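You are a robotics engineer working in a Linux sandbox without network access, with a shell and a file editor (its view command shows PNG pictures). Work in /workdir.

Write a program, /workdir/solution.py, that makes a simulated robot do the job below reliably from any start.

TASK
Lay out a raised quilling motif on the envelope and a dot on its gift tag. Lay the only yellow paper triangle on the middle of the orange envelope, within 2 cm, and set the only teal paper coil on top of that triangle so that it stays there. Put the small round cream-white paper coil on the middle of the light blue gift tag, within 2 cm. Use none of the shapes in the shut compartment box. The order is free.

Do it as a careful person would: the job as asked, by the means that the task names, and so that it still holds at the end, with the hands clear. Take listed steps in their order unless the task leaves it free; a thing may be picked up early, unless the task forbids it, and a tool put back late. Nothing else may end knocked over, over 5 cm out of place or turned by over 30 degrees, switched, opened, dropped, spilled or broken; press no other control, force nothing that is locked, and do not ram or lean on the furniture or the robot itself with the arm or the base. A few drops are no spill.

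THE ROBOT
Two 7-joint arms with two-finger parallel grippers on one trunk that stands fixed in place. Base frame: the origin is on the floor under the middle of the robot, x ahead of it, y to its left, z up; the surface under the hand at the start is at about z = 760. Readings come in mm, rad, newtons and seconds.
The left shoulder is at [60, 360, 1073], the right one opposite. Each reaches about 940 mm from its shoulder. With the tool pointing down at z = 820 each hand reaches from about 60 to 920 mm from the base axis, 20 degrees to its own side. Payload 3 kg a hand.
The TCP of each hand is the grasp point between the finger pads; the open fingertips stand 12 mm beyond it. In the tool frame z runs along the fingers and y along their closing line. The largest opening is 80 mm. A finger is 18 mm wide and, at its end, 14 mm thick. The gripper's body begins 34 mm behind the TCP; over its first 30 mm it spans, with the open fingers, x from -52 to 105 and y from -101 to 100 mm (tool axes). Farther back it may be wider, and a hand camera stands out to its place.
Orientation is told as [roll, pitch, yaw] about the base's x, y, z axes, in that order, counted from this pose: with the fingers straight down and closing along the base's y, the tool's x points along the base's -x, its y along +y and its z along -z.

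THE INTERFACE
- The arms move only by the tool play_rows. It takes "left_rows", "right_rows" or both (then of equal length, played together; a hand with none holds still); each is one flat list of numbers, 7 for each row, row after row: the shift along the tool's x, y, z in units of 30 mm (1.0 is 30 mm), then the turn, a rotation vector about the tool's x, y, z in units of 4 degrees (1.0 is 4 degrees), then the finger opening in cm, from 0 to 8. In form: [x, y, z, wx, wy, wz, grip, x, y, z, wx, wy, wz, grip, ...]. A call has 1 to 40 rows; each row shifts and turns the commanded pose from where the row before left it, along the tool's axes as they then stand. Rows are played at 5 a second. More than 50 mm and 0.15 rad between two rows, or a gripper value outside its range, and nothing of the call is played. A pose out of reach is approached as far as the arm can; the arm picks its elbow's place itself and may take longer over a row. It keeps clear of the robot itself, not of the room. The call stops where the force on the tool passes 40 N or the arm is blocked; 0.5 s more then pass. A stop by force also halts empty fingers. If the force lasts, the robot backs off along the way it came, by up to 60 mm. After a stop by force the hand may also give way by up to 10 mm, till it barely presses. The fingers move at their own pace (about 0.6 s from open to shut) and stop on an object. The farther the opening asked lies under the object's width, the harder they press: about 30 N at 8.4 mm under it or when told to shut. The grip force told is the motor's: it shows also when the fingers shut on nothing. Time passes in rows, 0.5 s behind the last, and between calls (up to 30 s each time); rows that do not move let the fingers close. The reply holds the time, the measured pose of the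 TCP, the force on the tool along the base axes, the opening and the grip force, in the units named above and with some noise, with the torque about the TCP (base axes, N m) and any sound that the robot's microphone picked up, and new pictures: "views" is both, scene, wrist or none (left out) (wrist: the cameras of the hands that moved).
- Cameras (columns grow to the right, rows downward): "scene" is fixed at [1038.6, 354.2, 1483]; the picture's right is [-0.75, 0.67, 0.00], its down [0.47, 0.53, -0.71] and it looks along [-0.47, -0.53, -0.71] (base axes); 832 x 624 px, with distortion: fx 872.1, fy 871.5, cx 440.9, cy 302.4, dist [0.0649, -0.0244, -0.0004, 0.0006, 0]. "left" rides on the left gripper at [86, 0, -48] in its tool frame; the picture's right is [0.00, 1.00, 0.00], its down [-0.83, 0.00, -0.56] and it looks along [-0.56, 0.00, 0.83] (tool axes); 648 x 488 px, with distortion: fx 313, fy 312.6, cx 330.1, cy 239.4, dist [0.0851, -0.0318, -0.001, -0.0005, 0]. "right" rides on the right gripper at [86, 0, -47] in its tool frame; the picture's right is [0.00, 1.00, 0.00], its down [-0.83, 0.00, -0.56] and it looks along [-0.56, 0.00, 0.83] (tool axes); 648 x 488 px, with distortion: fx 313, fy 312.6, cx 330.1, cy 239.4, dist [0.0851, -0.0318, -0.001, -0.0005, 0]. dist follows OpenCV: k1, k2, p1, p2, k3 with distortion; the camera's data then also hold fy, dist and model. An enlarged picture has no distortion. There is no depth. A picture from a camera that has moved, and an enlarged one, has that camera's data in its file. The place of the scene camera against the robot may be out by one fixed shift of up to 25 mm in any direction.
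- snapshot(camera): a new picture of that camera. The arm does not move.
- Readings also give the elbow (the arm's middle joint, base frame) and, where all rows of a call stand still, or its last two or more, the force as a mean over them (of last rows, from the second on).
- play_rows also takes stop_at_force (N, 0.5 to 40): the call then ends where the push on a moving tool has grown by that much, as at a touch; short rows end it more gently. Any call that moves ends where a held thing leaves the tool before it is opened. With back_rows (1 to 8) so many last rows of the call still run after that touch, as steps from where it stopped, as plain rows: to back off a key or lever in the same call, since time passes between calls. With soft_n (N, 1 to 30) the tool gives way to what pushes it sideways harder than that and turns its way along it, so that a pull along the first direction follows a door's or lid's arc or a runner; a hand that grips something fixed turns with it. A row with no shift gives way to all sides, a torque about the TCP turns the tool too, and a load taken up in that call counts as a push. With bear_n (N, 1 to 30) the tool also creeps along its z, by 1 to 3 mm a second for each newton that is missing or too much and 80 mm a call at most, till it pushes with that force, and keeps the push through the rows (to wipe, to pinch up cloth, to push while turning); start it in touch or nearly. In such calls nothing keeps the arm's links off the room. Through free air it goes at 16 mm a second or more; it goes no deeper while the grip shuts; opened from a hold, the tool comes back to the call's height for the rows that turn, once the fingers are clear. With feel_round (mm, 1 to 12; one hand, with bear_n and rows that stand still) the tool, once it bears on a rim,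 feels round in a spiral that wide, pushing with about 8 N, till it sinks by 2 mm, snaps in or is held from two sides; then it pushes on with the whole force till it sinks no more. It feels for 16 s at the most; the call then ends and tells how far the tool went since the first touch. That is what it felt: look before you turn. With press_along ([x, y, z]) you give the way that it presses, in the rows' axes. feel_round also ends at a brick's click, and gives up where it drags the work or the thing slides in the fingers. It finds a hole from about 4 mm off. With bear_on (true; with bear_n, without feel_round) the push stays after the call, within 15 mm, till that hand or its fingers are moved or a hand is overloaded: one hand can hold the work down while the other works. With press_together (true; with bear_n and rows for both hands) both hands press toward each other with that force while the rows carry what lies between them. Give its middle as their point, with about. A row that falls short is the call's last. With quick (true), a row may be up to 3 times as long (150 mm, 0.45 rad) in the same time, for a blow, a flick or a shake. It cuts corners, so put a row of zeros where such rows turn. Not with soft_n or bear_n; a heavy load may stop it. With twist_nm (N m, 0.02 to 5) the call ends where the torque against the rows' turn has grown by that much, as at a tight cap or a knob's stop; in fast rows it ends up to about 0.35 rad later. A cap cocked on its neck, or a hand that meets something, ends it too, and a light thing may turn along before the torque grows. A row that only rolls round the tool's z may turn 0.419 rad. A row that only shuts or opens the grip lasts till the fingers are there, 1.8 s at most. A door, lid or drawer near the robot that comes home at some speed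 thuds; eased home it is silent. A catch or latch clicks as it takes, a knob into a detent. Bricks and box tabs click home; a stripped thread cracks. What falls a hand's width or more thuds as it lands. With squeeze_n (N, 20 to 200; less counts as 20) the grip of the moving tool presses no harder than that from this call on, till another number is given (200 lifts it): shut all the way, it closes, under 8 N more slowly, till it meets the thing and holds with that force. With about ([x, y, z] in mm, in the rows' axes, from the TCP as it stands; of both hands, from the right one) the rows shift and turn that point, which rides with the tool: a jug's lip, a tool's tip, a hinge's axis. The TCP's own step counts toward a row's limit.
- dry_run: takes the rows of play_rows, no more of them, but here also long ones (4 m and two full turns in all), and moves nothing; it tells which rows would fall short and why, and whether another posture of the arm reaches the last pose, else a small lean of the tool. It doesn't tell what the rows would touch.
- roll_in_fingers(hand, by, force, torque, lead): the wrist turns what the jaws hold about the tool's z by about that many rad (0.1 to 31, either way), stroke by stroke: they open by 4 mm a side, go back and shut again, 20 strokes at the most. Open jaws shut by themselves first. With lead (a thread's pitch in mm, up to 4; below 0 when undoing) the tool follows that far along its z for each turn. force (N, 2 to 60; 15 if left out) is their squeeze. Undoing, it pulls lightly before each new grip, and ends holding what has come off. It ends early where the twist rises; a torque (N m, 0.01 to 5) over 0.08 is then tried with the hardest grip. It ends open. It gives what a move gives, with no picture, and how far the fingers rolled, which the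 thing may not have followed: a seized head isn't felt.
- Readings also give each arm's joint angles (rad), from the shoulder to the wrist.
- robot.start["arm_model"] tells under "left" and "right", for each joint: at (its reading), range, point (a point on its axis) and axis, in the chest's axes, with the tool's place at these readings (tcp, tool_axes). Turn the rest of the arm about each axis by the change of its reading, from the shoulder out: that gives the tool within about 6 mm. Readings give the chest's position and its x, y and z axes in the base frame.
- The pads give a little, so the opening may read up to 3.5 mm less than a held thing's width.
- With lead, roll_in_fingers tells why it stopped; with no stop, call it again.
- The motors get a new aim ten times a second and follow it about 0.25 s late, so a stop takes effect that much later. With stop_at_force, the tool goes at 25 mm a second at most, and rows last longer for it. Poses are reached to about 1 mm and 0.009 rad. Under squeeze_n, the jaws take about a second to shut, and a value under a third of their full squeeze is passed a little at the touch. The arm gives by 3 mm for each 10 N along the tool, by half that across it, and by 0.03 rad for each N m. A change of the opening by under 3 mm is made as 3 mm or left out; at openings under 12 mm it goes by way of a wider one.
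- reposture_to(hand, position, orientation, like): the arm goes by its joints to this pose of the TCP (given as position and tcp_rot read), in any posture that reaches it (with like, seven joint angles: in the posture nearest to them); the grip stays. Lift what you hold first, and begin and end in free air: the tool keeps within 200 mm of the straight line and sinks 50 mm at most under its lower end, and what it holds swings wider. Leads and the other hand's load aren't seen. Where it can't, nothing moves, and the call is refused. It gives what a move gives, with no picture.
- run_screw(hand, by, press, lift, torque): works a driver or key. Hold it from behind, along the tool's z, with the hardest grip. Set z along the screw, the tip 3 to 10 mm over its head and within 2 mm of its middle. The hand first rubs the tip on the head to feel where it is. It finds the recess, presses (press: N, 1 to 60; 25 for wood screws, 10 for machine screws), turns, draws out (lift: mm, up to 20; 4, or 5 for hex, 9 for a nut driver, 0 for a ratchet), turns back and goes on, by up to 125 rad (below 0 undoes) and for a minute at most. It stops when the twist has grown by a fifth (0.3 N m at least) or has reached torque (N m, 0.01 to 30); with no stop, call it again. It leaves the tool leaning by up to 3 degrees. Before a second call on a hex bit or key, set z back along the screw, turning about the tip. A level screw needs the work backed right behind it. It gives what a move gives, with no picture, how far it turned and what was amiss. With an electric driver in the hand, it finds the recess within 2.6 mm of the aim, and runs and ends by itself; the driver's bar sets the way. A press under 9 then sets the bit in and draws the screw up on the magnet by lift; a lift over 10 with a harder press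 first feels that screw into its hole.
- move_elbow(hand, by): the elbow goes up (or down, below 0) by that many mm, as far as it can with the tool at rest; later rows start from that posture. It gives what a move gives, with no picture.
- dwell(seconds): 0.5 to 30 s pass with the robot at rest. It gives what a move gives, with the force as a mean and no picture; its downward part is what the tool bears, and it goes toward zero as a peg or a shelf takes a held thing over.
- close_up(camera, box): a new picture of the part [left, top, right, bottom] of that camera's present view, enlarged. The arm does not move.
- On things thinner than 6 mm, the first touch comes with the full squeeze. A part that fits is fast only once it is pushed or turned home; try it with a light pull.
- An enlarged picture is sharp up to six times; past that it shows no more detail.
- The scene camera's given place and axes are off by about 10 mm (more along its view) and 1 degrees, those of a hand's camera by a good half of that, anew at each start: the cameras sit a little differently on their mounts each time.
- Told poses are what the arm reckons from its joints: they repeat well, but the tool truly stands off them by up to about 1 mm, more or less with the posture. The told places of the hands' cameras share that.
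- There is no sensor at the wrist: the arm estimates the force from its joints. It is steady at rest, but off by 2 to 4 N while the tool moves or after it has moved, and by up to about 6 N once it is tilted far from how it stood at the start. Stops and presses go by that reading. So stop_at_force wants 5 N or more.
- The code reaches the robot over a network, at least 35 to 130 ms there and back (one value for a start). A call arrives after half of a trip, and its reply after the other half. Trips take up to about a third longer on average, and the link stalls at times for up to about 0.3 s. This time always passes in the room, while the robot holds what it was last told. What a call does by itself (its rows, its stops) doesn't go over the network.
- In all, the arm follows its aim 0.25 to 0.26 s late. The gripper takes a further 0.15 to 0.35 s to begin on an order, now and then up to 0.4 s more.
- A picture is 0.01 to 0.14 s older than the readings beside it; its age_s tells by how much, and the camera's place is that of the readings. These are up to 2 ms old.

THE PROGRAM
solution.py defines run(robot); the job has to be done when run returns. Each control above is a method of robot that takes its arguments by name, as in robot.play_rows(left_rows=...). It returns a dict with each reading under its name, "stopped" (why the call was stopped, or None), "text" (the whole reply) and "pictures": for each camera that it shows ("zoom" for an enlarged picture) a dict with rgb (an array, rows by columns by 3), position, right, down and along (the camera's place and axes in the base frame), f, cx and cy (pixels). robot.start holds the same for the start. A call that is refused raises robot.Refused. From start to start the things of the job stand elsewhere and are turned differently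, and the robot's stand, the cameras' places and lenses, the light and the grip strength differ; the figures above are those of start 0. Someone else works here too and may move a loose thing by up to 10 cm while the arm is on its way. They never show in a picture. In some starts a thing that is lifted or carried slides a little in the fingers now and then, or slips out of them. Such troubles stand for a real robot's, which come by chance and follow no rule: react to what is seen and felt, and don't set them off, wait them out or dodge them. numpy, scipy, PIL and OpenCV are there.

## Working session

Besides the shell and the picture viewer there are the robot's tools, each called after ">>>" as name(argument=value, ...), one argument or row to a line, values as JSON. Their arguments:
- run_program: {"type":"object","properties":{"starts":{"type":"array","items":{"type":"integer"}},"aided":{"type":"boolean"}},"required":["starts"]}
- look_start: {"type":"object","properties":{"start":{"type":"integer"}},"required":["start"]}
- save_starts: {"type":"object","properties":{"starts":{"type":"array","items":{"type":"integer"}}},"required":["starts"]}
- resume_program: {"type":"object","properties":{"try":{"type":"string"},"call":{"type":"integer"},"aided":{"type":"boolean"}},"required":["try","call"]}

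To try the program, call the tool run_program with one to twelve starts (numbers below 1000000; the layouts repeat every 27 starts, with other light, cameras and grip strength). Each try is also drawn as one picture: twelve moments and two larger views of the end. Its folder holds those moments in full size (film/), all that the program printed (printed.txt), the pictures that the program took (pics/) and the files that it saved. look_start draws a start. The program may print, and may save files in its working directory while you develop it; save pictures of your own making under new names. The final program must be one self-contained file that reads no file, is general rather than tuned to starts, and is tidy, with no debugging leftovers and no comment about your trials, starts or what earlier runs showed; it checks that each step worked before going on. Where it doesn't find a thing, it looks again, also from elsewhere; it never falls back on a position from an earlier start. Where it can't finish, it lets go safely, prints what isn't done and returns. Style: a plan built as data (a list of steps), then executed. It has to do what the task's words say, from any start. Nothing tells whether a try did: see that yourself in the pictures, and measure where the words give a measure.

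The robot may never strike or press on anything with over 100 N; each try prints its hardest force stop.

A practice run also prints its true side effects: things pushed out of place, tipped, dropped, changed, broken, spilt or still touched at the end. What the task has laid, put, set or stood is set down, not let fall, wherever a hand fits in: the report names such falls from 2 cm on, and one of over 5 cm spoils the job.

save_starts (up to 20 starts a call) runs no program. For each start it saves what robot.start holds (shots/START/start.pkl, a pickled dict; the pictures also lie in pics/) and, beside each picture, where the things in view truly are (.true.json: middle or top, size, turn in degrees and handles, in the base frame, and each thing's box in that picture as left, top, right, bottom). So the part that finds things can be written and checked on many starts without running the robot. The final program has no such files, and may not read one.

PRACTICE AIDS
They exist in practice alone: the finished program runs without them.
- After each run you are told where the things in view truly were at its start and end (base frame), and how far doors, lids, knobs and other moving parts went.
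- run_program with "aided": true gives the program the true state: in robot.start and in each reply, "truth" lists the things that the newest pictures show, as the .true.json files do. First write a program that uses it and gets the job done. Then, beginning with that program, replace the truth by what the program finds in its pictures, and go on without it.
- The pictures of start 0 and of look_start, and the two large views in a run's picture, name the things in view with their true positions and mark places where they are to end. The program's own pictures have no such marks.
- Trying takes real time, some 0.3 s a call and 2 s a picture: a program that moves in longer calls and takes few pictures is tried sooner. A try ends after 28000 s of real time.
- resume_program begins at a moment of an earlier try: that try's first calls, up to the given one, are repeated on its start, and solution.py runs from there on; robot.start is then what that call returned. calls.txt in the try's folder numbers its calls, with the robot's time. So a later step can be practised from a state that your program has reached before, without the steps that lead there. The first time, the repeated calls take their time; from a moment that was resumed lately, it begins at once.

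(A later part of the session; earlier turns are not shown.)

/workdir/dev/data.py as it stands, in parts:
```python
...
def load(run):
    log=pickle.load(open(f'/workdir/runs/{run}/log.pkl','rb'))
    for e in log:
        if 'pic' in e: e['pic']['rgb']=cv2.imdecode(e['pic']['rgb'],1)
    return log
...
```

View /tmp/a.png

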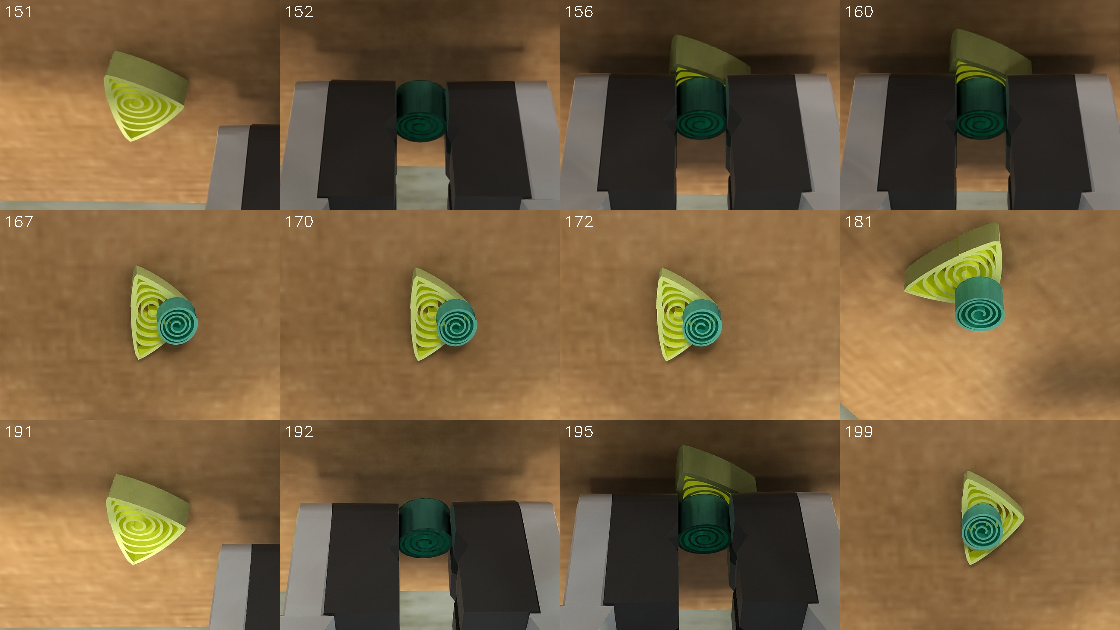

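```bash
cd /workdir && grep -n close_up runs/032_start208/calls.txt | sed -n '18,32p' | tr '\n' ';'; ls runs/032_start208/pics | grep zoom.png | cat -n | sed -n '18,32p' | tr '\n' ';'; sed -n 124,142p runs/032_start208/calls.txt | tr '\n' ';'; python3 - <<'EOF'
import pickle
s=pickle.load(open('/workdir/shots/0/start.pkl','rb'))
for side in('left','right'):
    m=s['arm_model'][side]; print(side,m['at'],m['range'])
EOF
```

```text
69:69 123.1 s close_up;71:71 124.8 s close_up;80:80 137.5 s close_up;101:101 187.6 s close_up;107:107 198.9 s close_up;109:109 201.4 s close_up;116:116 209.8 s close_up;125:125 226.0 s close_up;126:126 226.2 s close_up;129:129 232.9 s close_up;133:133 239.7 s close_up;139:139 253.9 s close_up;141:141 255.5 s close_up;143:143 256.9 s close_up;145:145 258.6 s close_up;    18	085_zoom.png;    19	088_zoom.png;    20	098_zoom.png;    21	124_zoom.png;    22	131_zoom.png;    23	133_zoom.png;    24	141_zoom.png;    25	151_zoom.png;    26	152_zoom.png;    27	156_zoom.png;    28	160_zoom.png;    29	167_zoom.png;    30	170_zoom.png;    31	172_zoom.png;    32	174_zoom.png;124 225.9 s play_rows;125 226.0 s close_up;126 226.2 s close_up;127 228.4 s play_rows;128 232.9 s play_rows;129 232.9 s close_up;130 234.5 s play_rows;131 235.7 s play_rows;132 239.7 s play_rows;133 239.7 s close_up;134 241.3 s play_rows;135 243.1 s play_rows;136 244.8 s play_rows;137 249.6 s play_rows;138 253.9 s play_rows;139 253.9 s close_up;140 255.5 s play_rows;141 255.5 s close_up;142 256.8 s play_rows;left [0.09442, 0.12427, 0.07854, 2.1005, -0.01152, 0.91787, 0.17977] [[-2.86234, 2.86234], [-1.72788, 1.72788], [-2.86234, 2.86234], [0.10472, 3.03687], [-2.86234, 2.86234], [-0.57596, 3.12414], [-3.64774, 2.07694]]
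right [0.20612, -0.17436, 0.11205, 2.52619, 0.0274, 0.78802, 0.29706] [[-2.86234, 2.86234], [-1.72788, 1.72788], [-2.86234, 2.86234], [0.10472, 3.03687], [-2.86234, 2.86234], [-0.57596, 3.12414], [-3.64774, 2.07694]]
```

```bash
cd /workdir && cat > solution.py <<'EOF'
import numpy as np
def run(robot):
    def show(tag, o):
        T = o.get('truth') or []
        near = [(t['name'], t['centre'], t['yaw'], t['tilt']) for t in T[:3:2]]
        print(tag, o.get('left_position'), 'w', o.get('left_gripper_width'), o.get('left_gripper_force'), 'F', o.get('left_ft_force'), near)
    show('start', robot.start)
    w = robot.start['left_gripper_width']
    show('open', robot.play_rows(left_rows=([0]*6 + [(w + 12) / 10]) * 4, views='none', squeeze_n=20))
    show('rise', robot.play_rows(left_rows=[0, 0, -7/30, 0, 0, 0, (w + 12) / 10] * 4 + ([0]*6 + [(w + 12) / 10]) * 2, views='none'))
EOF
```

```text
(no output)
```

>>> resume_program(
  try="032_start208",
  call=133,
  aided=true,
)

```text
start 208: the program ran to its end; ended at 243 s after 2 calls; force stops 0; side effects: none; picture: runs/033_start208/film.png
truly, at the start (base frame, mm): quilled triangle middle [520.0, 106.0, 762.0], turned 33.0 degrees; gift envelope middle [650.0, -50.0, 760.0], turned -91.0 degrees; quilled coil middle [552.0, 68.0, 762.0], turned -91.0 degrees; quilled coil middle [488.0, -121.0, 762.0], turned -114.0 degrees; gift tag middle [621.0, -428.0, 760.0], turned -84.0 degrees; quilled triangle middle [621.0, 93.0, 762.0], turned -90.0 degrees; craft glue nozzle middle [593.0, -72.0, 772.0], turned -20.0 degrees; orange envelope end middle [651.0, 24.0, 760.0], turned to 0.1 degrees (shut 0.0, open 70.0); craft glue bottle middle [578.0, -115.0, 772.0], turned -20.0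 degrees; craft glue tip cap middle [620.0, -350.0, 767.0], turned -90.0 degrees; quilled triangle middle [703.0, -34.0, 762.0], turned -90.0 degrees; quilled triangle middle [723.0, -4.0, 762.0], turned -90.0 degrees; orange envelope end middle [649.0, -124.0, 761.0], turned to -0.6 degrees (shut 0.0, open 70.0); orange envelope flap middle [649.0, -134.0, 760.0], turned to -0.0 degrees (shut 0.0, open 178.0); quilled triangle middle [744.0, -22.0, 762.0], turned -90.0 degrees; quilled triangle middle [753.0, -45.0, 762.0], turned -90.0 degrees
truly, at the end (base frame, mm): quilled triangle middle [652.0, -51.0, 764.0], turned -22.0 degrees; gift envelope middle [650.0, -50.0, 760.0], turned -91.0 degrees; quilled coil middle [650.0, -46.0, 769.0], turned -92.0 degrees; quilled coil middle [620.0, -427.0, 763.0], turned -137.0 degrees; gift tag middle [621.0, -428.0, 760.0], turned -84.0 degrees; quilled triangle middle [703.0, -34.0, 762.0], turned -90.0 degrees; craft glue nozzle middle [593.0, -72.0, 772.0], turned -20.0 degrees; orange envelope end middle [649.0, -124.0, 761.0], turned to -0.7 degrees (shut 0.0, open 70.0); orange envelope end middle [651.0, 24.0, 760.0], turned to 0.1 degrees (shut 0.0, open 70.0); orange envelope flap middle [649.0, -134.0, 760.0], turned to -0.0 degrees (shut 0.0, open 178.0); quilled triangle middle [723.0, -4.0, 762.0], turned -90.0 degrees; quilled triangle middle [743.0, -74.0, 762.0], turned -90.0 degrees; craft glue bottle middle [578.0, -115.0, 772.0], turned -20.0 degrees; quilled triangle middle [744.0, -22.0, 762.0], turned -90.0 degrees; quilled triangle middle [753.0, -45.0, 762.0], turned -90.0 degrees; quilled triangle middle [750.0, -100.0, 763.0], turned -90.0 degrees
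truly, parts that move: orange envelope end turns from 0 (shut) to 70 (open) degrees: 0.1 at the start, 0 to 0.1 on the way, 0.1 at the end; orange envelope end turns from 0 (shut) to 70 (open) degrees: -0.6 at the start, -1.1 to -0.6 on the way, -0.6 at the end; orange envelope flap turns from 0 (shut) to 178 (open) degrees: -0 at the start, -0 to -0 on the way, -0 at the end; green envelope end turns from 0 (shut) to 70 (open) degrees: 0.1 at the start, 0.1 to 0.1 on the way, 0.1 at the end; green envelope end turns from 0 (shut) to 70 (open) degrees: 0.1 at the start, 0.1 to 0.1 on the way, 0.1 at the end; tweezer leg turns from 0 (shut) to 6 (open) degrees: -0 at the start, -0 to -0 on the way, -0 at the end; orange envelope end turns from 0 (shut) to 70 (open) degrees: 0.1 at the start, -0.6 to 0.1 on the way, 0.1 at the end; green envelope end turns from 0 (shut) to 70 (open) degrees: -0.6 at the start, -0.6 to -0.6 on the way, -0.6 at the end
start [650.4, -51.4, 778.2] w 7.5 5.1 F [-0.1, 0.2, 0.8] [('quilled triangle', [652.0, -52.0, 763.0], -22.0, 0), ('quilled coil', [650.0, -52.0, 768.0], -92.0, 0)]
open [650.4, -51.4, 778.1] w 19.5 0.0 F [0.0, 0.2, 0.3] [('quilled triangle', [652.0, -51.0, 764.0], -22.0, 0), ('quilled coil', [650.0, -46.0, 769.0], -92.0, 0)]
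rise [650.6, -51.6, 806.1] w 19.5 0.0 F [0.0, 0.4, -0.6] [('quilled triangle', [652.0, -51.0, 764.0], -22.0, 0), ('quilled coil', [650.0, -46.0, 769.0], -92.0, 0)]
```

```bash
cd /workdir && cat > solution.py <<'EOF'
import numpy as np
def run(robot):
    def show(tag, o):
        T = o.get('truth') or []
        near = [(t['centre'], t['yaw'], t['tilt']) for t in T[:3:2]]
        print(tag, o.get('left_position'), 'w', o.get('left_gripper_width'), o.get('left_gripper_force'), 'F', o.get('left_ft_force'), near)
    def go(dz, w, n=1, rest=3):
        return robot.play_rows(left_rows=[0, 0, -dz / 30 / n, 0, 0, 0, w / 10] * n + ([0]*6 + [w / 10]) * rest, views='none', squeeze_n=20)
    show('start', robot.start)
    show('lift', go(0.8, 5))
    show('open', go(0, 19.5))
    show('rise', go(28, 19.5, 4))
EOF
```

```text
(no output)
```

>>> resume_program(
  try="032_start208",
  call=133,
  aided=true,
)

```text
start 208: the program ran to its end; ended at 245 s after 3 calls; force stops 0; side effects: none; picture: runs/034_start208/film.png
truly, at the start (base frame, mm): quilled triangle middle [520.0, 106.0, 762.0], turned 33.0 degrees; gift envelope middle [650.0, -50.0, 760.0], turned -91.0 degrees; quilled coil middle [552.0, 68.0, 762.0], turned -91.0 degrees; quilled coil middle [488.0, -121.0, 762.0], turned -114.0 degrees; gift tag middle [621.0, -428.0, 760.0], turned -84.0 degrees; quilled triangle middle [621.0, 93.0, 762.0], turned -90.0 degrees; craft glue nozzle middle [593.0, -72.0, 772.0], turned -20.0 degrees; orange envelope end middle [651.0, 24.0, 760.0], turned to 0.1 degrees (shut 0.0, open 70.0); craft glue bottle middle [578.0, -115.0, 772.0], turned -20.0 degrees; craft glue tip cap middle [620.0, -350.0, 767.0], turned -90.0 degrees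; quilled triangle middle [703.0, -34.0, 762.0], turned -90.0 degrees; quilled triangle middle [723.0, -4.0, 762.0], turned -90.0 degrees; orange envelope end middle [649.0, -124.0, 761.0], turned to -0.6 degrees (shut 0.0, open 70.0); orange envelope flap middle [649.0, -134.0, 760.0], turned to -0.0 degrees (shut 0.0, open 178.0); quilled triangle middle [744.0, -22.0, 762.0], turned -90.0 degrees; quilled triangle middle [753.0, -45.0, 762.0], turned -90.0 degrees
truly, at the end (base frame, mm): quilled triangle middle [652.0, -52.0, 764.0], turned -22.0 degrees; gift envelope middle [650.0, -50.0, 760.0], turned -91.0 degrees; quilled coil middle [650.0, -52.0, 769.0], turned -92.0 degrees; quilled coil middle [620.0, -427.0, 763.0], turned -137.0 degrees; gift tag middle [621.0, -428.0, 760.0], turned -84.0 degrees; quilled triangle middle [703.0, -34.0, 762.0], turned -90.0 degrees; craft glue nozzle middle [593.0, -72.0, 772.0], turned -20.0 degrees; orange envelope end middle [649.0, -124.0, 761.0], turned to -0.6 degrees (shut 0.0, open 70.0); orange envelope end middle [651.0, 24.0, 760.0], turned to 0.1 degrees (shut 0.0, open 70.0); orange envelope flap middle [649.0, -134.0, 760.0], turned to -0.0 degrees (shut 0.0, open 178.0); quilled triangle middle [723.0, -4.0, 762.0], turned -90.0 degrees; quilled triangle middle [743.0, -74.0, 762.0], turned -90.0 degrees; craft glue bottle middle [578.0, -115.0, 772.0], turned -20.0 degrees; quilled triangle middle [744.0, -22.0, 762.0], turned -90.0 degrees; quilled triangle middle [753.0, -45.0, 762.0], turned -90.0 degrees; quilled triangle middle [750.0, -100.0, 763.0], turned -90.0 degrees
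truly, parts that move: orange envelope end turns from 0 (shut) to 70 (open) degrees: 0.1 at the start, 0 to 0.1 on the way, 0.1 at the end; orange envelope end turns from 0 (shut) to 70 (open) degrees: -0.6 at the start, -0.6 to -0.6 on the way, -0.6 at the end; orange envelope flap turns from 0 (shut) to 178 (open) degrees: -0 at the start, -0 to -0 on the way, -0 at the end; orange envelope end turns from 0 (shut) to 70 (open) degrees: -1.1 at the start, -1.1 to -0.6 on the way, -0.6 at the end; green envelope end turns from 0 (shut) to 70 (open) degrees: 0.1 at the start, 0.1 to 0.1 on the way, 0.1 at the end
start [650.6, -51.5, 778.0] w 7.5 5.6 F [-0.1, 0.2, 0.8] [([652.0, -52.0, 763.0], -22.0, 0), ([650.0, -52.0, 768.0], -92.0, 0)]
lift [650.4, -51.4, 778.9] w 7.5 5.7 F [0.0, 0.0, 0.2] [([652.0, -52.0, 764.0], -22.0, 0), ([650.0, -52.0, 769.0], -92.0, 0)]
open [650.4, -51.4, 778.9] w 19.5 0.0 F [0.0, -0.1, 0.2] [([652.0, -52.0, 764.0], -22.0, 0), ([650.0, -52.0, 769.0], -92.0, 0)]
rise [650.8, -51.8, 807.0] w 19.5 0.1 F [-1.2, -0.5, -1.2] [([652.0, -52.0, 764.0], -22.0, 0), ([650.0, -52.0, 769.0], -92.0, 0)]
```

```bash
cd /workdir && cat > solution.py <<'EOF'
import numpy as np
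def run(robot):
    first = True
    for side, sg in (('left', 1), ('right', -1)):
        p = np.array(robot.start[side + '_position'])
        for yaw in (-1.9, -1.65, 1.65, 1.9):
            out = []
            for x, y in ((360, 200), (400, 0), (500, 400), (560, 150), (600, -100), (720, 50), (760, 250)):
                d = np.array([x, y * sg, 812]) - p
                rows = [-d[0] / 30, d[1] / 30, -d[2] / 30, 0, 0, 0, 2] + [0, 0, 0, 0, 0, -np.degrees(yaw) / 4, 2] + [0, 0, 39 / 30, 0, 0, 0, 2]
                t = robot.dry_run(**{side + '_rows': rows})['text']
                if first: print(t[:150]); first = False; ok = t
                out.append('ok' if t[:25] == ok[:25] else t[:70])
            print(side, yaw, out)
EOF
```

```text
(no output)
```

>>> resume_program(
  try="032_start208",
  call=1,
  aided=true,
)

```text
start 208: the program ran to its end; ended at 4 s after 56 calls; force stops 0; side effects: none; picture: runs/035_start208/film.png
truly, at the start (base frame, mm): quilled triangle middle [520.0, 106.0, 762.0], turned 33.0 degrees; gift envelope middle [650.0, -50.0, 760.0], turned -91.0 degrees; quilled coil middle [552.0, 68.0, 762.0], turned -91.0 degrees; quilled coil middle [488.0, -121.0, 762.0], turned -114.0 degrees; gift tag middle [621.0, -428.0, 760.0], turned -84.0 degrees; quilled triangle middle [621.0, 93.0, 762.0], turned -90.0 degrees; craft glue nozzle middle [593.0, -72.0, 772.0], turned -20.0 degrees; orange envelope end middle [651.0, 24.0, 760.0], turned to 0.1 degrees (shut 0.0, open 70.0); craft glue bottle middle [578.0, -115.0, 772.0], turned -20.0 degrees; craft glue tip cap middle [620.0, -350.0, 767.0], turned -90.0 degrees; quilled triangle middle [703.0, -34.0, 762.0], turned -90.0 degrees; quilled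 triangle middle [723.0, -4.0, 762.0], turned -90.0 degrees; orange envelope end middle [649.0, -124.0, 761.0], turned to -0.6 degrees (shut 0.0, open 70.0); orange envelope flap middle [649.0, -134.0, 760.0], turned to -0.0 degrees (shut 0.0, open 178.0); quilled triangle middle [744.0, -22.0, 762.0], turned -90.0 degrees; quilled triangle middle [753.0, -45.0, 762.0], turned -90.0 degrees
truly, at the end (base frame, mm): quilled triangle middle [520.0, 106.0, 762.0], turned 33.0 degrees; gift envelope middle [650.0, -50.0, 760.0], turned -91.0 degrees; quilled coil middle [552.0, 68.0, 762.0], turned -91.0 degrees; quilled coil middle [488.0, -121.0, 762.0], turned -114.0 degrees; gift tag middle [621.0, -428.0, 760.0], turned -84.0 degrees; quilled triangle middle [621.0, 93.0, 762.0], turned -90.0 degrees; craft glue nozzle middle [593.0, -72.0, 772.0], turned -20.0 degrees; orange envelope end middle [651.0, 24.0, 760.0], turned to 0.1 degrees (shut 0.0, open 70.0); craft glue tip cap middle [620.0, -350.0, 767.0], turned -90.0 degrees; craft glue bottle middle [578.0, -115.0, 772.0], turned -20.0 degrees; green envelope end middle [596.0, -629.0, 760.0], turned to 0.1 degrees (shut 0.0, open 70.0); gift tag middle [690.0, -450.0, 760.0], turned -82.0 degrees; quilled triangle middle [703.0, -34.0, 762.0], turned -90.0 degrees; quilled triangle middle [723.0, -4.0, 762.0], turned -90.0 degrees; orange envelope end middle [649.0, -124.0, 761.0], turned to -0.6 degrees (shut 0.0, open 70.0); orange envelope flap middle [649.0, -134.0, 760.0], turned to -0.0 degrees (shut 0.0, open 178.0)
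truly, parts that move: orange envelope end turns from 0 (shut) to 70 (open) degrees: 0.1 at the start, 0.1 to 0.1 on the way, 0.1 at the end; orange envelope end turns from 0 (shut) to 70 (open) degrees: -0.6 at the start, -0.6 to -0.6 on the way, -0.6 at the end; orange envelope flap turns from 0 (shut) to 178 (open) degrees: -0 at the start, -0 to -0 on the way, -0 at the end; green envelope end turns from 0 (shut) to 70 (open) degrees: 0.1 at the start, 0.1 to 0.1 on the way, 0.1 at the end
every row is in reach
left -1.9 ['ok', 'ok', 'ok', 'ok', 'ok', 'ok', 'ok']
left -1.65 ['ok', 'ok', 'ok', 'ok', 'ok', 'ok', 'ok']
left 1.65 ['ok', 'ok', 'ok', 'ok', 'ok', 'ok', 'ok']
left 1.9 ['ok', 'ok', 'ok', 'ok', 'ok', 'ok', 'ok']
right -1.9 ['ok', 'ok', 'ok', 'ok', 'right hand would fall short: row 1, 2, 3 (row 1: the arm would meet th', 'right hand would fall short: row 2, 3 (row 2: the arm would meet the o', 'ok']
right -1.65 ['ok', 'ok', 'ok', 'ok', 'right hand would fall short: row 1, 2, 3 (row 1: the arm would meet th', 'ok', 'ok']
right 1.65 ['ok', 'ok', 'ok', 'ok', 'right hand would fall short: row 1, 2, 3 (row 1: the arm would meet th', 'ok', 'ok']
right 1.9 ['ok', 'ok', 'ok', 'ok', 'right hand would fall short: row 1, 2, 3 (row 1: the arm would meet th', 'ok', 'ok']
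```

```bash
cd /workdir && cat -n dev/main.py | sed -n 1,480p
```

```text
     1	"""Lays a raised quilling motif on an envelope and a dot on its gift tag.
     2	
     3	The hand cameras find everything. Each is first calibrated on the piece that its hand
     4	goes for. A piece is measured from above, pinched, carried low along a free route and set
     5	down by touch; then the result is measured, and the step is done anew if it doesn't hold.
     6	Lengths are in mm and angles in rad; places are in the robot's base frame.
     7	"""
     8	from dataclasses import dataclass, replace
     9	from itertools import product
    10	from typing import Callable
    11	
    12	import cv2
    13	import numpy as np
    14	from scipy import ndimage
    15	from scipy.optimize import least_squares
    16	from scipy.spatial.transform import Rotation
    17	
    18	TABLE = 760.0               # height of the table top
    19	TIP = 12.4                  # the fingertips stand this far beyond the TCP
    20	TIP_GAP = 1.1               # they stay this far above what a gripped piece lies on
    21	PAD = (18.0, 14.0)          # width and thickness of a fingertip
    22	PINCH = 3.0                 # the jaws are asked to close this much under a piece's width
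    23	SKIM = TABLE + 10           # height of a carried piece's underside where the way is free
    24	BERTH = 38.0                # the way counts as free this far from anything that lies about
    25	CLEAR = TABLE + 47          # TCP height at which the fingers clear what lies on the table
    26	HOVER = TABLE + 52          # TCP height for the last look at a piece
    27	STUDY = TABLE + 75          # TCP height for a close look
    28	LOOKOUT = TABLE + 240       # TCP height for an overview
    29	SHOULDER = (60.0, 360.0)    # of the left arm; the right one is opposite
    30	REACH = (250.0, 795.0)      # of the TCP from its shoulder, seen from above
    31	FOLDED = 380.0              # nearer to its shoulder, a hand meets the table too hard to feel for it
    32	YAW_LIMIT = 1.45
    33	ATTEMPTS = 8                # for one step
    34	ROUNDS = 4                  # through the whole plan
    35	
    36	# Places (x, y on the hand's own side, yaw) from which a hand looks over the table.
    37	LOOKOUTS = [(370, 200, 0), (600, 200, 0), (560, 0, 0), (480, 430, 0),
    38	            (640, 120, -1.1), (640, 260, 1.1), (320, 60, 0)]
    39	PARK = (450, 450)
    40	
    41	
    42	@dataclass(frozen=True)
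    43	class Thing:
    44	    """likeness maps (lightness, redness, yellowness) to a score that is high on the thing."""
    45	    name: str
    46	    shape: str
    47	    size: tuple
    48	    height: float
    49	    likeness: Callable
    50	
    51	
    52	TRIANGLE = Thing('yellow triangle', 'triangle', (13, 18), 5.0,
    53	                 lambda light, red, yellow: yellow - np.abs(red + 0.02))
    54	TEAL = Thing('teal coil', 'coil', (8, 8), 5.0,
    55	             lambda light, red, yellow: -red - 0.7 * np.abs(yellow))
    56	CREAM = Thing('cream coil', 'coil', (7, 7), 5.0,
    57	              lambda light, red, yellow: light - 1.6 * np.hypot(red + 0.01, yellow - 0.05))
    58	ENVELOPE = Thing('orange envelope', 'sheet', (86, 195), 1.0,
    59	                 lambda light, red, yellow: np.minimum(red, yellow + 0.05) * (yellow < 0.6))
    60	TAG = Thing('light blue tag', 'sheet', (55, 90), 0.3,
    61	            lambda light, red, yellow: (-yellow - 0.5 * red) * (np.abs(red + 0.11) < 0.15))
    62	
    63	
    64	@dataclass(frozen=True)
    65	class Step:
    66	    """The piece is to lie on the base, at most `within` from its middle."""
    67	    piece: Thing
    68	    base: Thing
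    69	    within: float
    70	
    71	
    72	PLAN = [Step(CREAM, TAG, within=12),
    73	        Step(TRIANGLE, ENVELOPE, within=14),
    74	        Step(TEAL, TRIANGLE, within=2.8)]
    75	
    76	
    77	class Setback(Exception):
    78	    """Something went wrong that another attempt may mend."""
    79	
    80	
    81	class Impasse(Setback):
    82	    """A setback that another attempt at the same step won't mend."""
    83	
    84	
    85	@dataclass
    86	class Sighting:
    87	    """Where a thing is: its middle, the height of its underside and its corner points."""
    88	    xy: np.ndarray
    89	    floor: float
    90	    outline: np.ndarray
    91	
    92	
    93	@dataclass
    94	class Grip:
    95	    """TCP place and yaw for taking a piece, and the piece's width between the jaws."""
    96	    xy: np.ndarray
    97	    yaw: float
    98	    width: float
    99	
   100	
   101	@dataclass
   102	class Load:
   103	    """A held piece."""
   104	    piece: Thing
   105	    offset: np.ndarray      # of its middle, along the tool's x and y
   106	    hang: float             # depth of its underside under the TCP
   107	    source: np.ndarray      # where it lay
   108	    room: Callable          # tells the free room along its way
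   109	
   110	
   111	def distance(a, b):
   112	    return float(np.linalg.norm(np.subtract(a[:2], b[:2])))
   113	
   114	
   115	def bearing(a, b):
   116	    return np.arctan2(b[1] - a[1], b[0] - a[0])
   117	
   118	
   119	def heading(yaw):
   120	    return np.array([np.cos(yaw), np.sin(yaw)])
   121	
   122	
   123	def tool_axes(roll, pitch, yaw):
   124	    return Rotation.from_euler('xyz', [roll, pitch, yaw]).as_matrix() @ np.diag([-1.0, 1.0, -1.0])
   125	
   126	
   127	# ---------------------------------------------------------------- pictures
   128	
   129	def log_colours(rgb):
   130	    """Lightness, redness and yellowness; the last two don't change with exposure or shade."""
   131	    red, green, blue = np.moveaxis(np.log(np.asarray(rgb, np.float32) + 3), -1, 0)
   132	    return np.stack([(red + green + blue) / 3, red - green, green - blue])
   133	
   134	
   135	def colour_cast(pictures):
   136	    """The bare table's hue in a camera's overviews; all colours are counted from it."""
   137	    _, red, yellow = np.mean([np.median(log_colours(picture['rgb'][40:280]), axis=(1, 2))
   138	                              for picture in pictures], axis=0)
   139	    return np.float32([0, red, yellow])[:, None, None]
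   140	
   141	
   142	@dataclass
   143	class View:
   144	    """A hand camera's picture with the tool's pose and the camera's mounting error."""
   145	    picture: dict
   146	    tcp: np.ndarray
   147	    axes: np.ndarray
   148	    mount: np.ndarray
   149	    cast: np.ndarray
   150	
   151	    @property
   152	    def origin(self):
   153	        return np.asarray(self.picture['position']) + self.axes @ self.mount[:3]
   154	
   155	    def project(self, points):
   156	        """Pixels (column, row) at which the points show."""
   157	        camera = self.picture
   158	        turn = Rotation.from_rotvec(self.axes @ self.mount[3:]).as_matrix()
   159	        frame = turn @ np.column_stack([camera['right'], camera['down'], camera['along']])
   160	        local = (np.asarray(points, float) - self.origin) @ frame
   161	        depth = np.maximum(local[..., 2], 1e-3)
   162	        x = np.clip(local[..., 0] / depth, -1.4, 1.4)
   163	        y = np.clip(local[..., 1] / depth, -1.1, 1.1)
   164	        if camera.get('dist') is not None:
   165	            k1, k2, p1, p2, k3 = camera['dist']
   166	            r2 = x * x + y * y
   167	            gain = 1 + r2 * (k1 + r2 * (k2 + r2 * k3))
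   168	            x, y = (x * gain + 2 * p1 * x * y + p2 * (r2 + 2 * x * x),
   169	                    y * gain + 2 * p2 * x * y + p1 * (r2 + 2 * y * y))
   170	        return np.stack([camera['cx'] + camera['f'] * x,
   171	                         camera['cy'] + camera.get('fy', camera['f']) * y], -1)
   172	
   173	    def relevel(self, xy, z, new_z):
   174	        """Where the line of sight through (xy, z) is at the height new_z."""
   175	        origin = self.origin
   176	        return origin[:2] + (xy - origin[:2]) * (origin[2] - new_z) / (origin[2] - z)
   177	
   178	
   179	class Map:
   180	    """A square part of a view, laid flat on the level plane at height z."""
   181	
   182	    def __init__(self, view, centre, half, step, z, past_fingers=False):
   183	        count = int(half / step)
   184	        self.step, self.cast = step, view.cast
   185	        self.xy = centre[:2] + step * np.dstack(np.mgrid[-count:count + 1, -count:count + 1])
   186	        pixels = view.project(np.dstack([self.xy, np.full(self.xy.shape[:2], z)])).astype(np.float32)
   187	        rgb = view.picture['rgb'].astype(np.float32)
   188	        self.rgb = cv2.remap(rgb, pixels, None, cv2.INTER_LINEAR, borderMode=cv2.BORDER_REPLICATE)
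   189	        rows, columns = rgb.shape[:2]
   190	        if not past_fingers:
   191	            rows = min(rows, view.project(view.tcp + view.axes @ [PAD[0] / 2 + 4, 0, TIP + 4])[1])
   192	        self.seen = (pixels >= 0).all(-1) & (pixels < [columns - 1, rows - 1]).all(-1)
   193	
   194	    def colours(self, blur):
   195	        return log_colours(cv2.GaussianBlur(self.rgb, (0, 0), blur / self.step)) - self.cast
   196	
   197	    def backdrop(self, width):
   198	        """The colours without the things that are small against that width."""
   199	        rgb = cv2.medianBlur(self.rgb.astype(np.uint8), int(width / self.step) | 1)
   200	        return log_colours(rgb) - self.cast
   201	
   202	    def cells(self, xy):
   203	        return np.round((xy - self.xy[0, 0]) / self.step).astype(np.int32)
   204	
   205	
   206	def without_specks(mask, cells):
   207	    return cv2.morphologyEx(mask.astype(np.uint8), cv2.MORPH_OPEN, np.ones((cells, cells), np.uint8))
   208	
   209	
   210	def grown(mask, cells):
   211	    return cv2.dilate(mask.astype(np.uint8), np.ones((2 * cells + 1,) * 2, np.uint8)) > 0
   212	
   213	
   214	def find_spots(view, piece):
   215	    """(cost, xy) of the spots in a wide view that have the piece's colour and size."""
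   216	    flat = Map(view, view.tcp, 1.6 * (view.origin[2] - TABLE), 1.0, TABLE + piece.height / 2)
   217	    colours = flat.colours(0.9)
   218	    score = piece.likeness(*colours) - np.maximum(piece.likeness(*flat.backdrop(35)), 0)
   219	    labels, _ = ndimage.label((score > 0.16) & flat.seen)
   220	    spots = []
   221	    for label, box in enumerate(ndimage.find_objects(labels), 1):
   222	        blob = labels[box] == label
   223	        peak = score[box][blob].max()
   224	        core = blob & (score[box] > 0.45 * peak)
   225	        if peak < 0.22 or not 12 <= core.sum() <= 500:
   226	            continue
   227	        points = flat.xy[box][core]
   228	        size = 4 * np.sqrt(np.maximum(np.linalg.eigvalsh(np.cov(points.T)), 0.01))
   229	        misfit = np.abs(np.log(size / np.add(piece.size, [0, 1])))
   230	        if misfit[0] > 0.55 or misfit[1] > 0.65:
   231	            continue
   232	        around = tuple(slice(max(span.start - 18, 0), span.stop + 18) for span in box)
   233	        ring = flat.seen[around] & ~grown(labels[around] == label, 4)
   234	        ground = colours[(slice(None), *around)][:, ring]
   235	        if ground.size == 0:
   236	            continue
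   237	        unrest = np.percentile(np.abs(ground - np.median(ground, axis=1, keepdims=True)), 70, axis=1)
   238	        cost = 2 * misfit.sum() + 4 * unrest.sum() + 3 * max(0.4 - peak, 0)
   239	        if piece is CREAM:
   240	            _, red, yellow = np.median(colours[(slice(None), *box)][:, core], axis=1)
   241	            if yellow < -0.08:
   242	                continue
   243	            cost += 10 * np.hypot(red + 0.01, yellow - 0.05)
   244	        spots.append((cost, points.mean(0)))
   245	    return spots
   246	
   247	
   248	def find_sheets(view, sheet):
   249	    """(cost, Sighting, is it wholly in view) of the patches in a wide view that may be the sheet.
   250	
   251	    The light's hue varies over the table, so the patches are cut out at several levels.
   252	    """
   253	    flat = Map(view, view.tcp, 1.6 * (view.origin[2] - TABLE), 1.5, TABLE + sheet.height)
   254	    score = sheet.likeness(*flat.colours(1.2))
   255	    border = ~ndimage.binary_erosion(flat.seen, iterations=3)
   256	    found = []
   257	    for level in np.arange(0.06, 0.3, 0.03):
   258	        labels, _ = ndimage.label(without_specks((score > level) & flat.seen, 5))
   259	        areas = np.bincount(labels.ravel()) * flat.step ** 2
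   260	        for label in 1 + np.flatnonzero(np.abs(areas[1:] / np.prod(sheet.size) - 0.8) < 0.65):
   261	            patch = labels == label
   262	            ring = grown(patch, 6) & ~grown(patch, 2) & flat.seen
   263	            if not ring.any() or np.median(score[patch]) - np.median(score[ring]) < 0.13:
   264	                continue
   265	            rectangle = cv2.minAreaRect(flat.xy[patch].astype(np.float32))
   266	            size = np.sort(rectangle[1]) + flat.step
   267	            misfit, fill = np.abs(np.log(size / sheet.size)).max(), areas[label] / size.prod()
   268	            whole = not (patch & border).any()
   269	            if not whole or (misfit < 0.22 and fill > 0.75):
   270	                sighting = Sighting(np.array(rectangle[0]), TABLE, cv2.boxPoints(rectangle))
   271	                found.append((misfit + 1 - fill + (0 if whole else 1), sighting, whole))
   272	    found.sort(key=lambda entry: entry[0])
   273	    return [entry for index, entry in enumerate(found)
   274	            if all(distance(entry[1].xy, better[1].xy) > sheet.size[0] for better in found[:index])]
   275	
   276	
   277	def rough_places(view, thing):
   278	    """(cost, xy) of whatever may be the thing in a wide view, the likeliest first."""
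   279	    if thing.shape == 'sheet':
   280	        places = [(cost, sighting.xy) for cost, sighting, _ in find_sheets(view, thing)]
   281	    else:
   282	        places = find_spots(view, thing)
   283	    return sorted(places, key=lambda place: place[0])
   284	
   285	
   286	def measure_coil(view, coil, near, half, floor, least_score):
   287	    """Finds the point that the edges of the coil's turns run round."""
   288	    flat = Map(view, near, half, 0.12, floor + coil.height, past_fingers=True)
   289	    light = flat.colours(0.09)[0]
   290	    slope = (cv2.Sobel(light, -1, 0, 1) + 1j * cv2.Sobel(light, -1, 1, 0)) / (8 * flat.step)
   291	    edges = slope ** 2 / ((np.abs(slope) + 1e-6) * (np.abs(slope) + 0.15)) * flat.seen
   292	    radius = coil.size[0] / 2
   293	    count = int((radius + 0.3) / flat.step)
   294	    arm = np.tensordot([1, 1j], np.mgrid[-count:count + 1, -count:count + 1] * flat.step, 1)
   295	    disc = (np.abs(arm) > 0.7) & (np.abs(arm) < radius + 0.3)
   296	    rings = disc * np.exp(2j * np.angle(arm)) / disc.sum()
   297	    score = sum(cv2.filter2D(np.float32(part(edges)), -1, np.float32(part(rings)))
   298	                for part in (np.real, np.imag))
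   299	    light, red, yellow = flat.colours(1.2)
   300	    if coil is CREAM:
   301	        score *= (np.abs(red) < 0.13) & (np.abs(yellow - 0.1) < 0.19)
   302	    else:
   303	        score *= coil.likeness(light, red, yellow) > 0.3
   304	    best = np.unravel_index(np.argmax(score), score.shape)
   305	    if score[best] < least_score:
   306	        return None
   307	    rim = radius * heading(np.linspace(0, 2 * np.pi, 72, endpoint=False)).T
   308	    return Sighting(flat.xy[best], floor, flat.xy[best] + rim)
   309	
   310	
   311	def measure_footprint(view, piece, near, half, floor):
   312	    """The footprint is what the silhouette covers at the piece's foot and at its top alike."""
   313	    inside = True
   314	    for z in (floor, floor + piece.height):
   315	        flat = Map(view, near, half, 0.15, z, past_fingers=True)
   316	        colours = flat.colours(0.25)
   317	        score = piece.likeness(*colours)
   318	        mask = without_specks((score > 0.22 + max(np.median(score), 0)) & flat.seen, 3)
   319	        if not mask.any():
   320	            return None
   321	        under_coil = without_specks(TEAL.likeness(*colours) > 0.25, 3)
   322	        labels, _ = ndimage.label(grown(mask | under_coil, 5))
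   323	        mask &= labels == 1 + np.argmax(np.bincount(labels[mask > 0])[1:])
   324	        hull = cv2.fillConvexPoly(np.zeros_like(mask), cv2.convexHull(cv2.findNonZero(mask)), 1)
   325	        inside = inside & (hull > 0)
   326	    points = flat.xy[inside]
   327	    if not 0.42 < len(points) * flat.step ** 2 / np.prod(piece.size) < 1.1:
   328	        return None
   329	    outline = cv2.convexHull(points.astype(np.float32))[:, 0]
   330	    widths = np.ptp(outline @ heading(np.radians(np.arange(0, 180, 3))), axis=0)
   331	    if np.abs(np.log([widths.min() / piece.size[0], widths.max() / piece.size[1]])).max() > 0.33:
   332	        return None
   333	    return Sighting(points.mean(0), floor, outline)
   334	
   335	
   336	def measure(view, piece, near, half, floor, least_score=0.27):
   337	    """Measures a loose piece in an enlarged view, given the height of its underside."""
   338	    if piece.shape == 'triangle':
   339	        return measure_footprint(view, piece, near, half, floor)
   340	    return measure_coil(view, piece, near, half, floor, least_score)
   341	
   342	
   343	def examine(view, piece, near, half):
   344	    """Measures a loose piece in a steep, enlarged view, and makes out what it lies on."""
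   345	    ground = Map(view, near, 18, 0.5, TABLE, past_fingers=True)
   346	    on_envelope = np.mean(ENVELOPE.likeness(*ground.colours(0.5)) > 0.15) > 0.3
   347	    floor = TABLE + ENVELOPE.height * on_envelope
   348	    found = measure(view, piece, near, half, floor, least_score=0.45)
   349	    triangle = found and piece.shape == 'coil' and measure(view, TRIANGLE, found.xy, 24, floor)
   350	    if triangle:
   351	        raised = view.relevel(found.xy, floor + piece.height, floor + TRIANGLE.height + piece.height)
   352	        if cv2.pointPolygonTest(triangle.outline, tuple(map(float, raised)), True) > -0.3:
   353	            return Sighting(raised, floor + TRIANGLE.height, found.outline + raised - found.xy)
   354	    return found
   355	
   356	
   357	def free_room(view, centre, half, known):
   358	    """Returns a function that tells how far places are from whatever lies on the table.
   359	
   360	    Sheets don't count, nor do the `known` (Thing, Sighting) pairs; what is out of view does.
   361	    From close by, the hand's own shadows call for more slack in lightness.
   362	    """
   363	    step, slack, margin = (0.5, 1.7, 2) if view.tcp[2] < STUDY + 50 else (1.5, 1.0, 4)
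   364	    flat = Map(view, centre, half, step, TABLE + 3)
   365	    colours = flat.colours(step)
   366	    light, red, yellow = colours - flat.backdrop(70)
   367	    tinted = (np.hypot(red, yellow) > 0.1) & (np.hypot(*colours[1:]) > 0.12)
   368	    odd = tinted | (light > 0.2 * slack) | (light < -0.4 * slack)
   369	    harmless = np.zeros(odd.shape, np.uint8)
   370	    for sheet in (ENVELOPE, TAG):
   371	        like = sheet.likeness(*colours) > 0.12
   372	        harmless |= like & grown(without_specks(like, int(20 / step)), int(15 / step))
   373	    for thing, found in known:
   374	        silhouette = np.vstack([view.relevel(found.outline, z, TABLE + 3)
   375	                                for z in (found.floor, found.floor + thing.height)])
   376	        hull = cv2.convexHull(flat.cells(silhouette)[:, ::-1].copy())
   377	        covered = cv2.fillConvexPoly(np.zeros_like(harmless), hull, 1)
   378	        harmless |= covered if thing.shape == 'sheet' else grown(covered, margin)
   379	    odd &= ~grown(harmless, int(1 / step) + 1)
   380	    clutter = without_specks(odd, int(1.5 / step) + 1) | ~flat.seen
   381	    room = cv2.distanceTransform(1 - clutter, cv2.DIST_L2, 5) * step
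   382	    return lambda places: room[tuple(np.clip(flat.cells(places), 0, len(room) - 1).T)]
   383	
   384	
   385	def grip_at(found, yaw, shift):
   386	    """The grip across the piece at that yaw, `shift` ahead of its middle."""
   387	    ahead, across = heading(yaw), heading(yaw + np.pi / 2)
   388	    extent = (found.outline - found.xy) @ across
   389	    middle = (extent.max() + extent.min()) / 2
   390	    return Grip(found.xy + shift * ahead + middle * across, yaw, np.ptp(extent))
   391	
   392	
   393	def jaw_gap(width):
   394	    return width + 12
   395	
   396	
   397	def choose_grip(view, piece, found, failed_yaws):
   398	    """(yaw, shift) of a grip that the piece can't turn out of, with room for the fingers."""
   399	    room = free_room(view, found.xy, 48, [(piece, found)])
   400	    options = []
   401	    for yaw in np.linspace(-YAW_LIMIT, YAW_LIMIT, 59):
   402	        if grip_at(found, yaw, 0).width > min(grip_at(found, yaw + turn, 0).width
   403	                                              for turn in np.linspace(-0.2, 0.2, 9)) + 0.06:
   404	            continue
   405	        for shift in (0, -3, 3, -5.5, 5.5):
   406	            grip = grip_at(found, yaw, shift)
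   407	            side = np.linspace(grip.width / 2 + 1, jaw_gap(grip.width) / 2 + PAD[1], 20)
   408	            ahead, across = np.meshgrid(np.linspace(-PAD[0] / 2, PAD[0] / 2, 19), np.r_[side, -side])
   409	            under = grip.xy + np.outer(ahead, heading(yaw)) + np.outer(across, heading(yaw + np.pi / 2))
   410	            clearance = np.minimum(room(under), 9)
   411	            merit = clearance.min() - 20 * np.mean(clearance == 0) - 0.8 * abs(yaw) - 0.6 * abs(shift)
   412	            merit -= 4 * sum(abs(yaw - failed) < 0.35 for failed in failed_yaws)
   413	            options.append((merit, yaw, shift))
   414	    if not options:
   415	        raise Setback(f'the {piece.name} offers no sound grip')
   416	    return max(options)[1:]
   417	
   418	
   419	def choose_route(room, reachable, start, end):
   420	    """Legs (goal, is the way to it free) of the straight or bent route with the least clutter."""
   421	    aside = heading(bearing(start, end) + np.pi / 2)
   422	    routes = []
   423	    for share, bend in product((0.5, 0.2, 0.8), (0, -25, 25, -50, 50, -75, 75)):
   424	        corner = reachable(start + share * (end - start) + bend * aside)
   425	        legs, cost = [], abs(bend) / 4
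   426	        for first, last in ((start, corner), (corner, end)):
   427	            points = np.linspace(first, last, int(distance(first, last) / 8) + 2)
   428	            roomy = room(points) > BERTH
   429	            free = roomy[:-1] & roomy[1:]
   430	            changes = np.append(free[:-1] != free[1:], True)
   431	            legs += zip(points[1:][changes], free[changes])
   432	            cost += 0 if free.all() else 40 + distance(first, last) * np.mean(~free)
   433	        routes.append((cost, legs))
   434	    return min(routes, key=lambda route: route[0])[1]
   435	
   436	
   437	def fit_mount(views, points):
   438	    """The mounting error (shift, turn) under which all views put a piece at the same place.
   439	
   440	    Also returns that place and the largest disagreement that is left.
   441	    """
   442	    pixels = [view.project(point) for view, point in zip(views, points)]
   443	    height = points[0][2]
   444	
   445	    def misses(guess):
   446	        place = np.append(guess[6:], height)
   447	        return np.concatenate([(replace(view, mount=guess[:6]).project(place) - pixel)
   448	                               * np.linalg.norm(place - view.origin) / view.picture['f']
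   449	                               for view, pixel in zip(views, pixels)])
   450	
   451	    spread = np.array([6, 6, 6, 0.012, 0.012, 0.012])
   452	    fit = least_squares(lambda guess: np.append(misses(guess) / 0.2, guess[:6] / spread),
   453	                        np.append(views[0].mount, points[0][:2]), x_scale=np.append(spread, [6, 6]))
   454	    return fit.x[:6], fit.x[6:], np.abs(misses(fit.x)).max()
   455	
   456	
   457	# ---------------------------------------------------------------- a hand
   458	
   459	class Hand:
   460	    """One arm with its gripper and camera. The tool always points straight down."""
   461	
   462	    def __init__(self, robot, side):
   463	        self.robot, self.side = robot, side
   464	        self.sign = 1 if side == 'left' else -1
   465	        self.shoulder = np.array(SHOULDER) * [1, self.sign]
   466	        self.reading = robot.start
   467	        self.aim, self.aim_axes = self.position, self.axes
   468	        self.opening = 80.0
   469	        self.load = None
   470	        self.mount = np.zeros(6)
   471	        self.calibrated = False
   472	        self.cast = None
   473	        self.last_view = None
   474	        self.tip = TIP
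   475	
   476	    @property
   477	    def position(self):
   478	        return np.array(self.reading[f'{self.side}_position'], float)
   479	
   480	    @property
```

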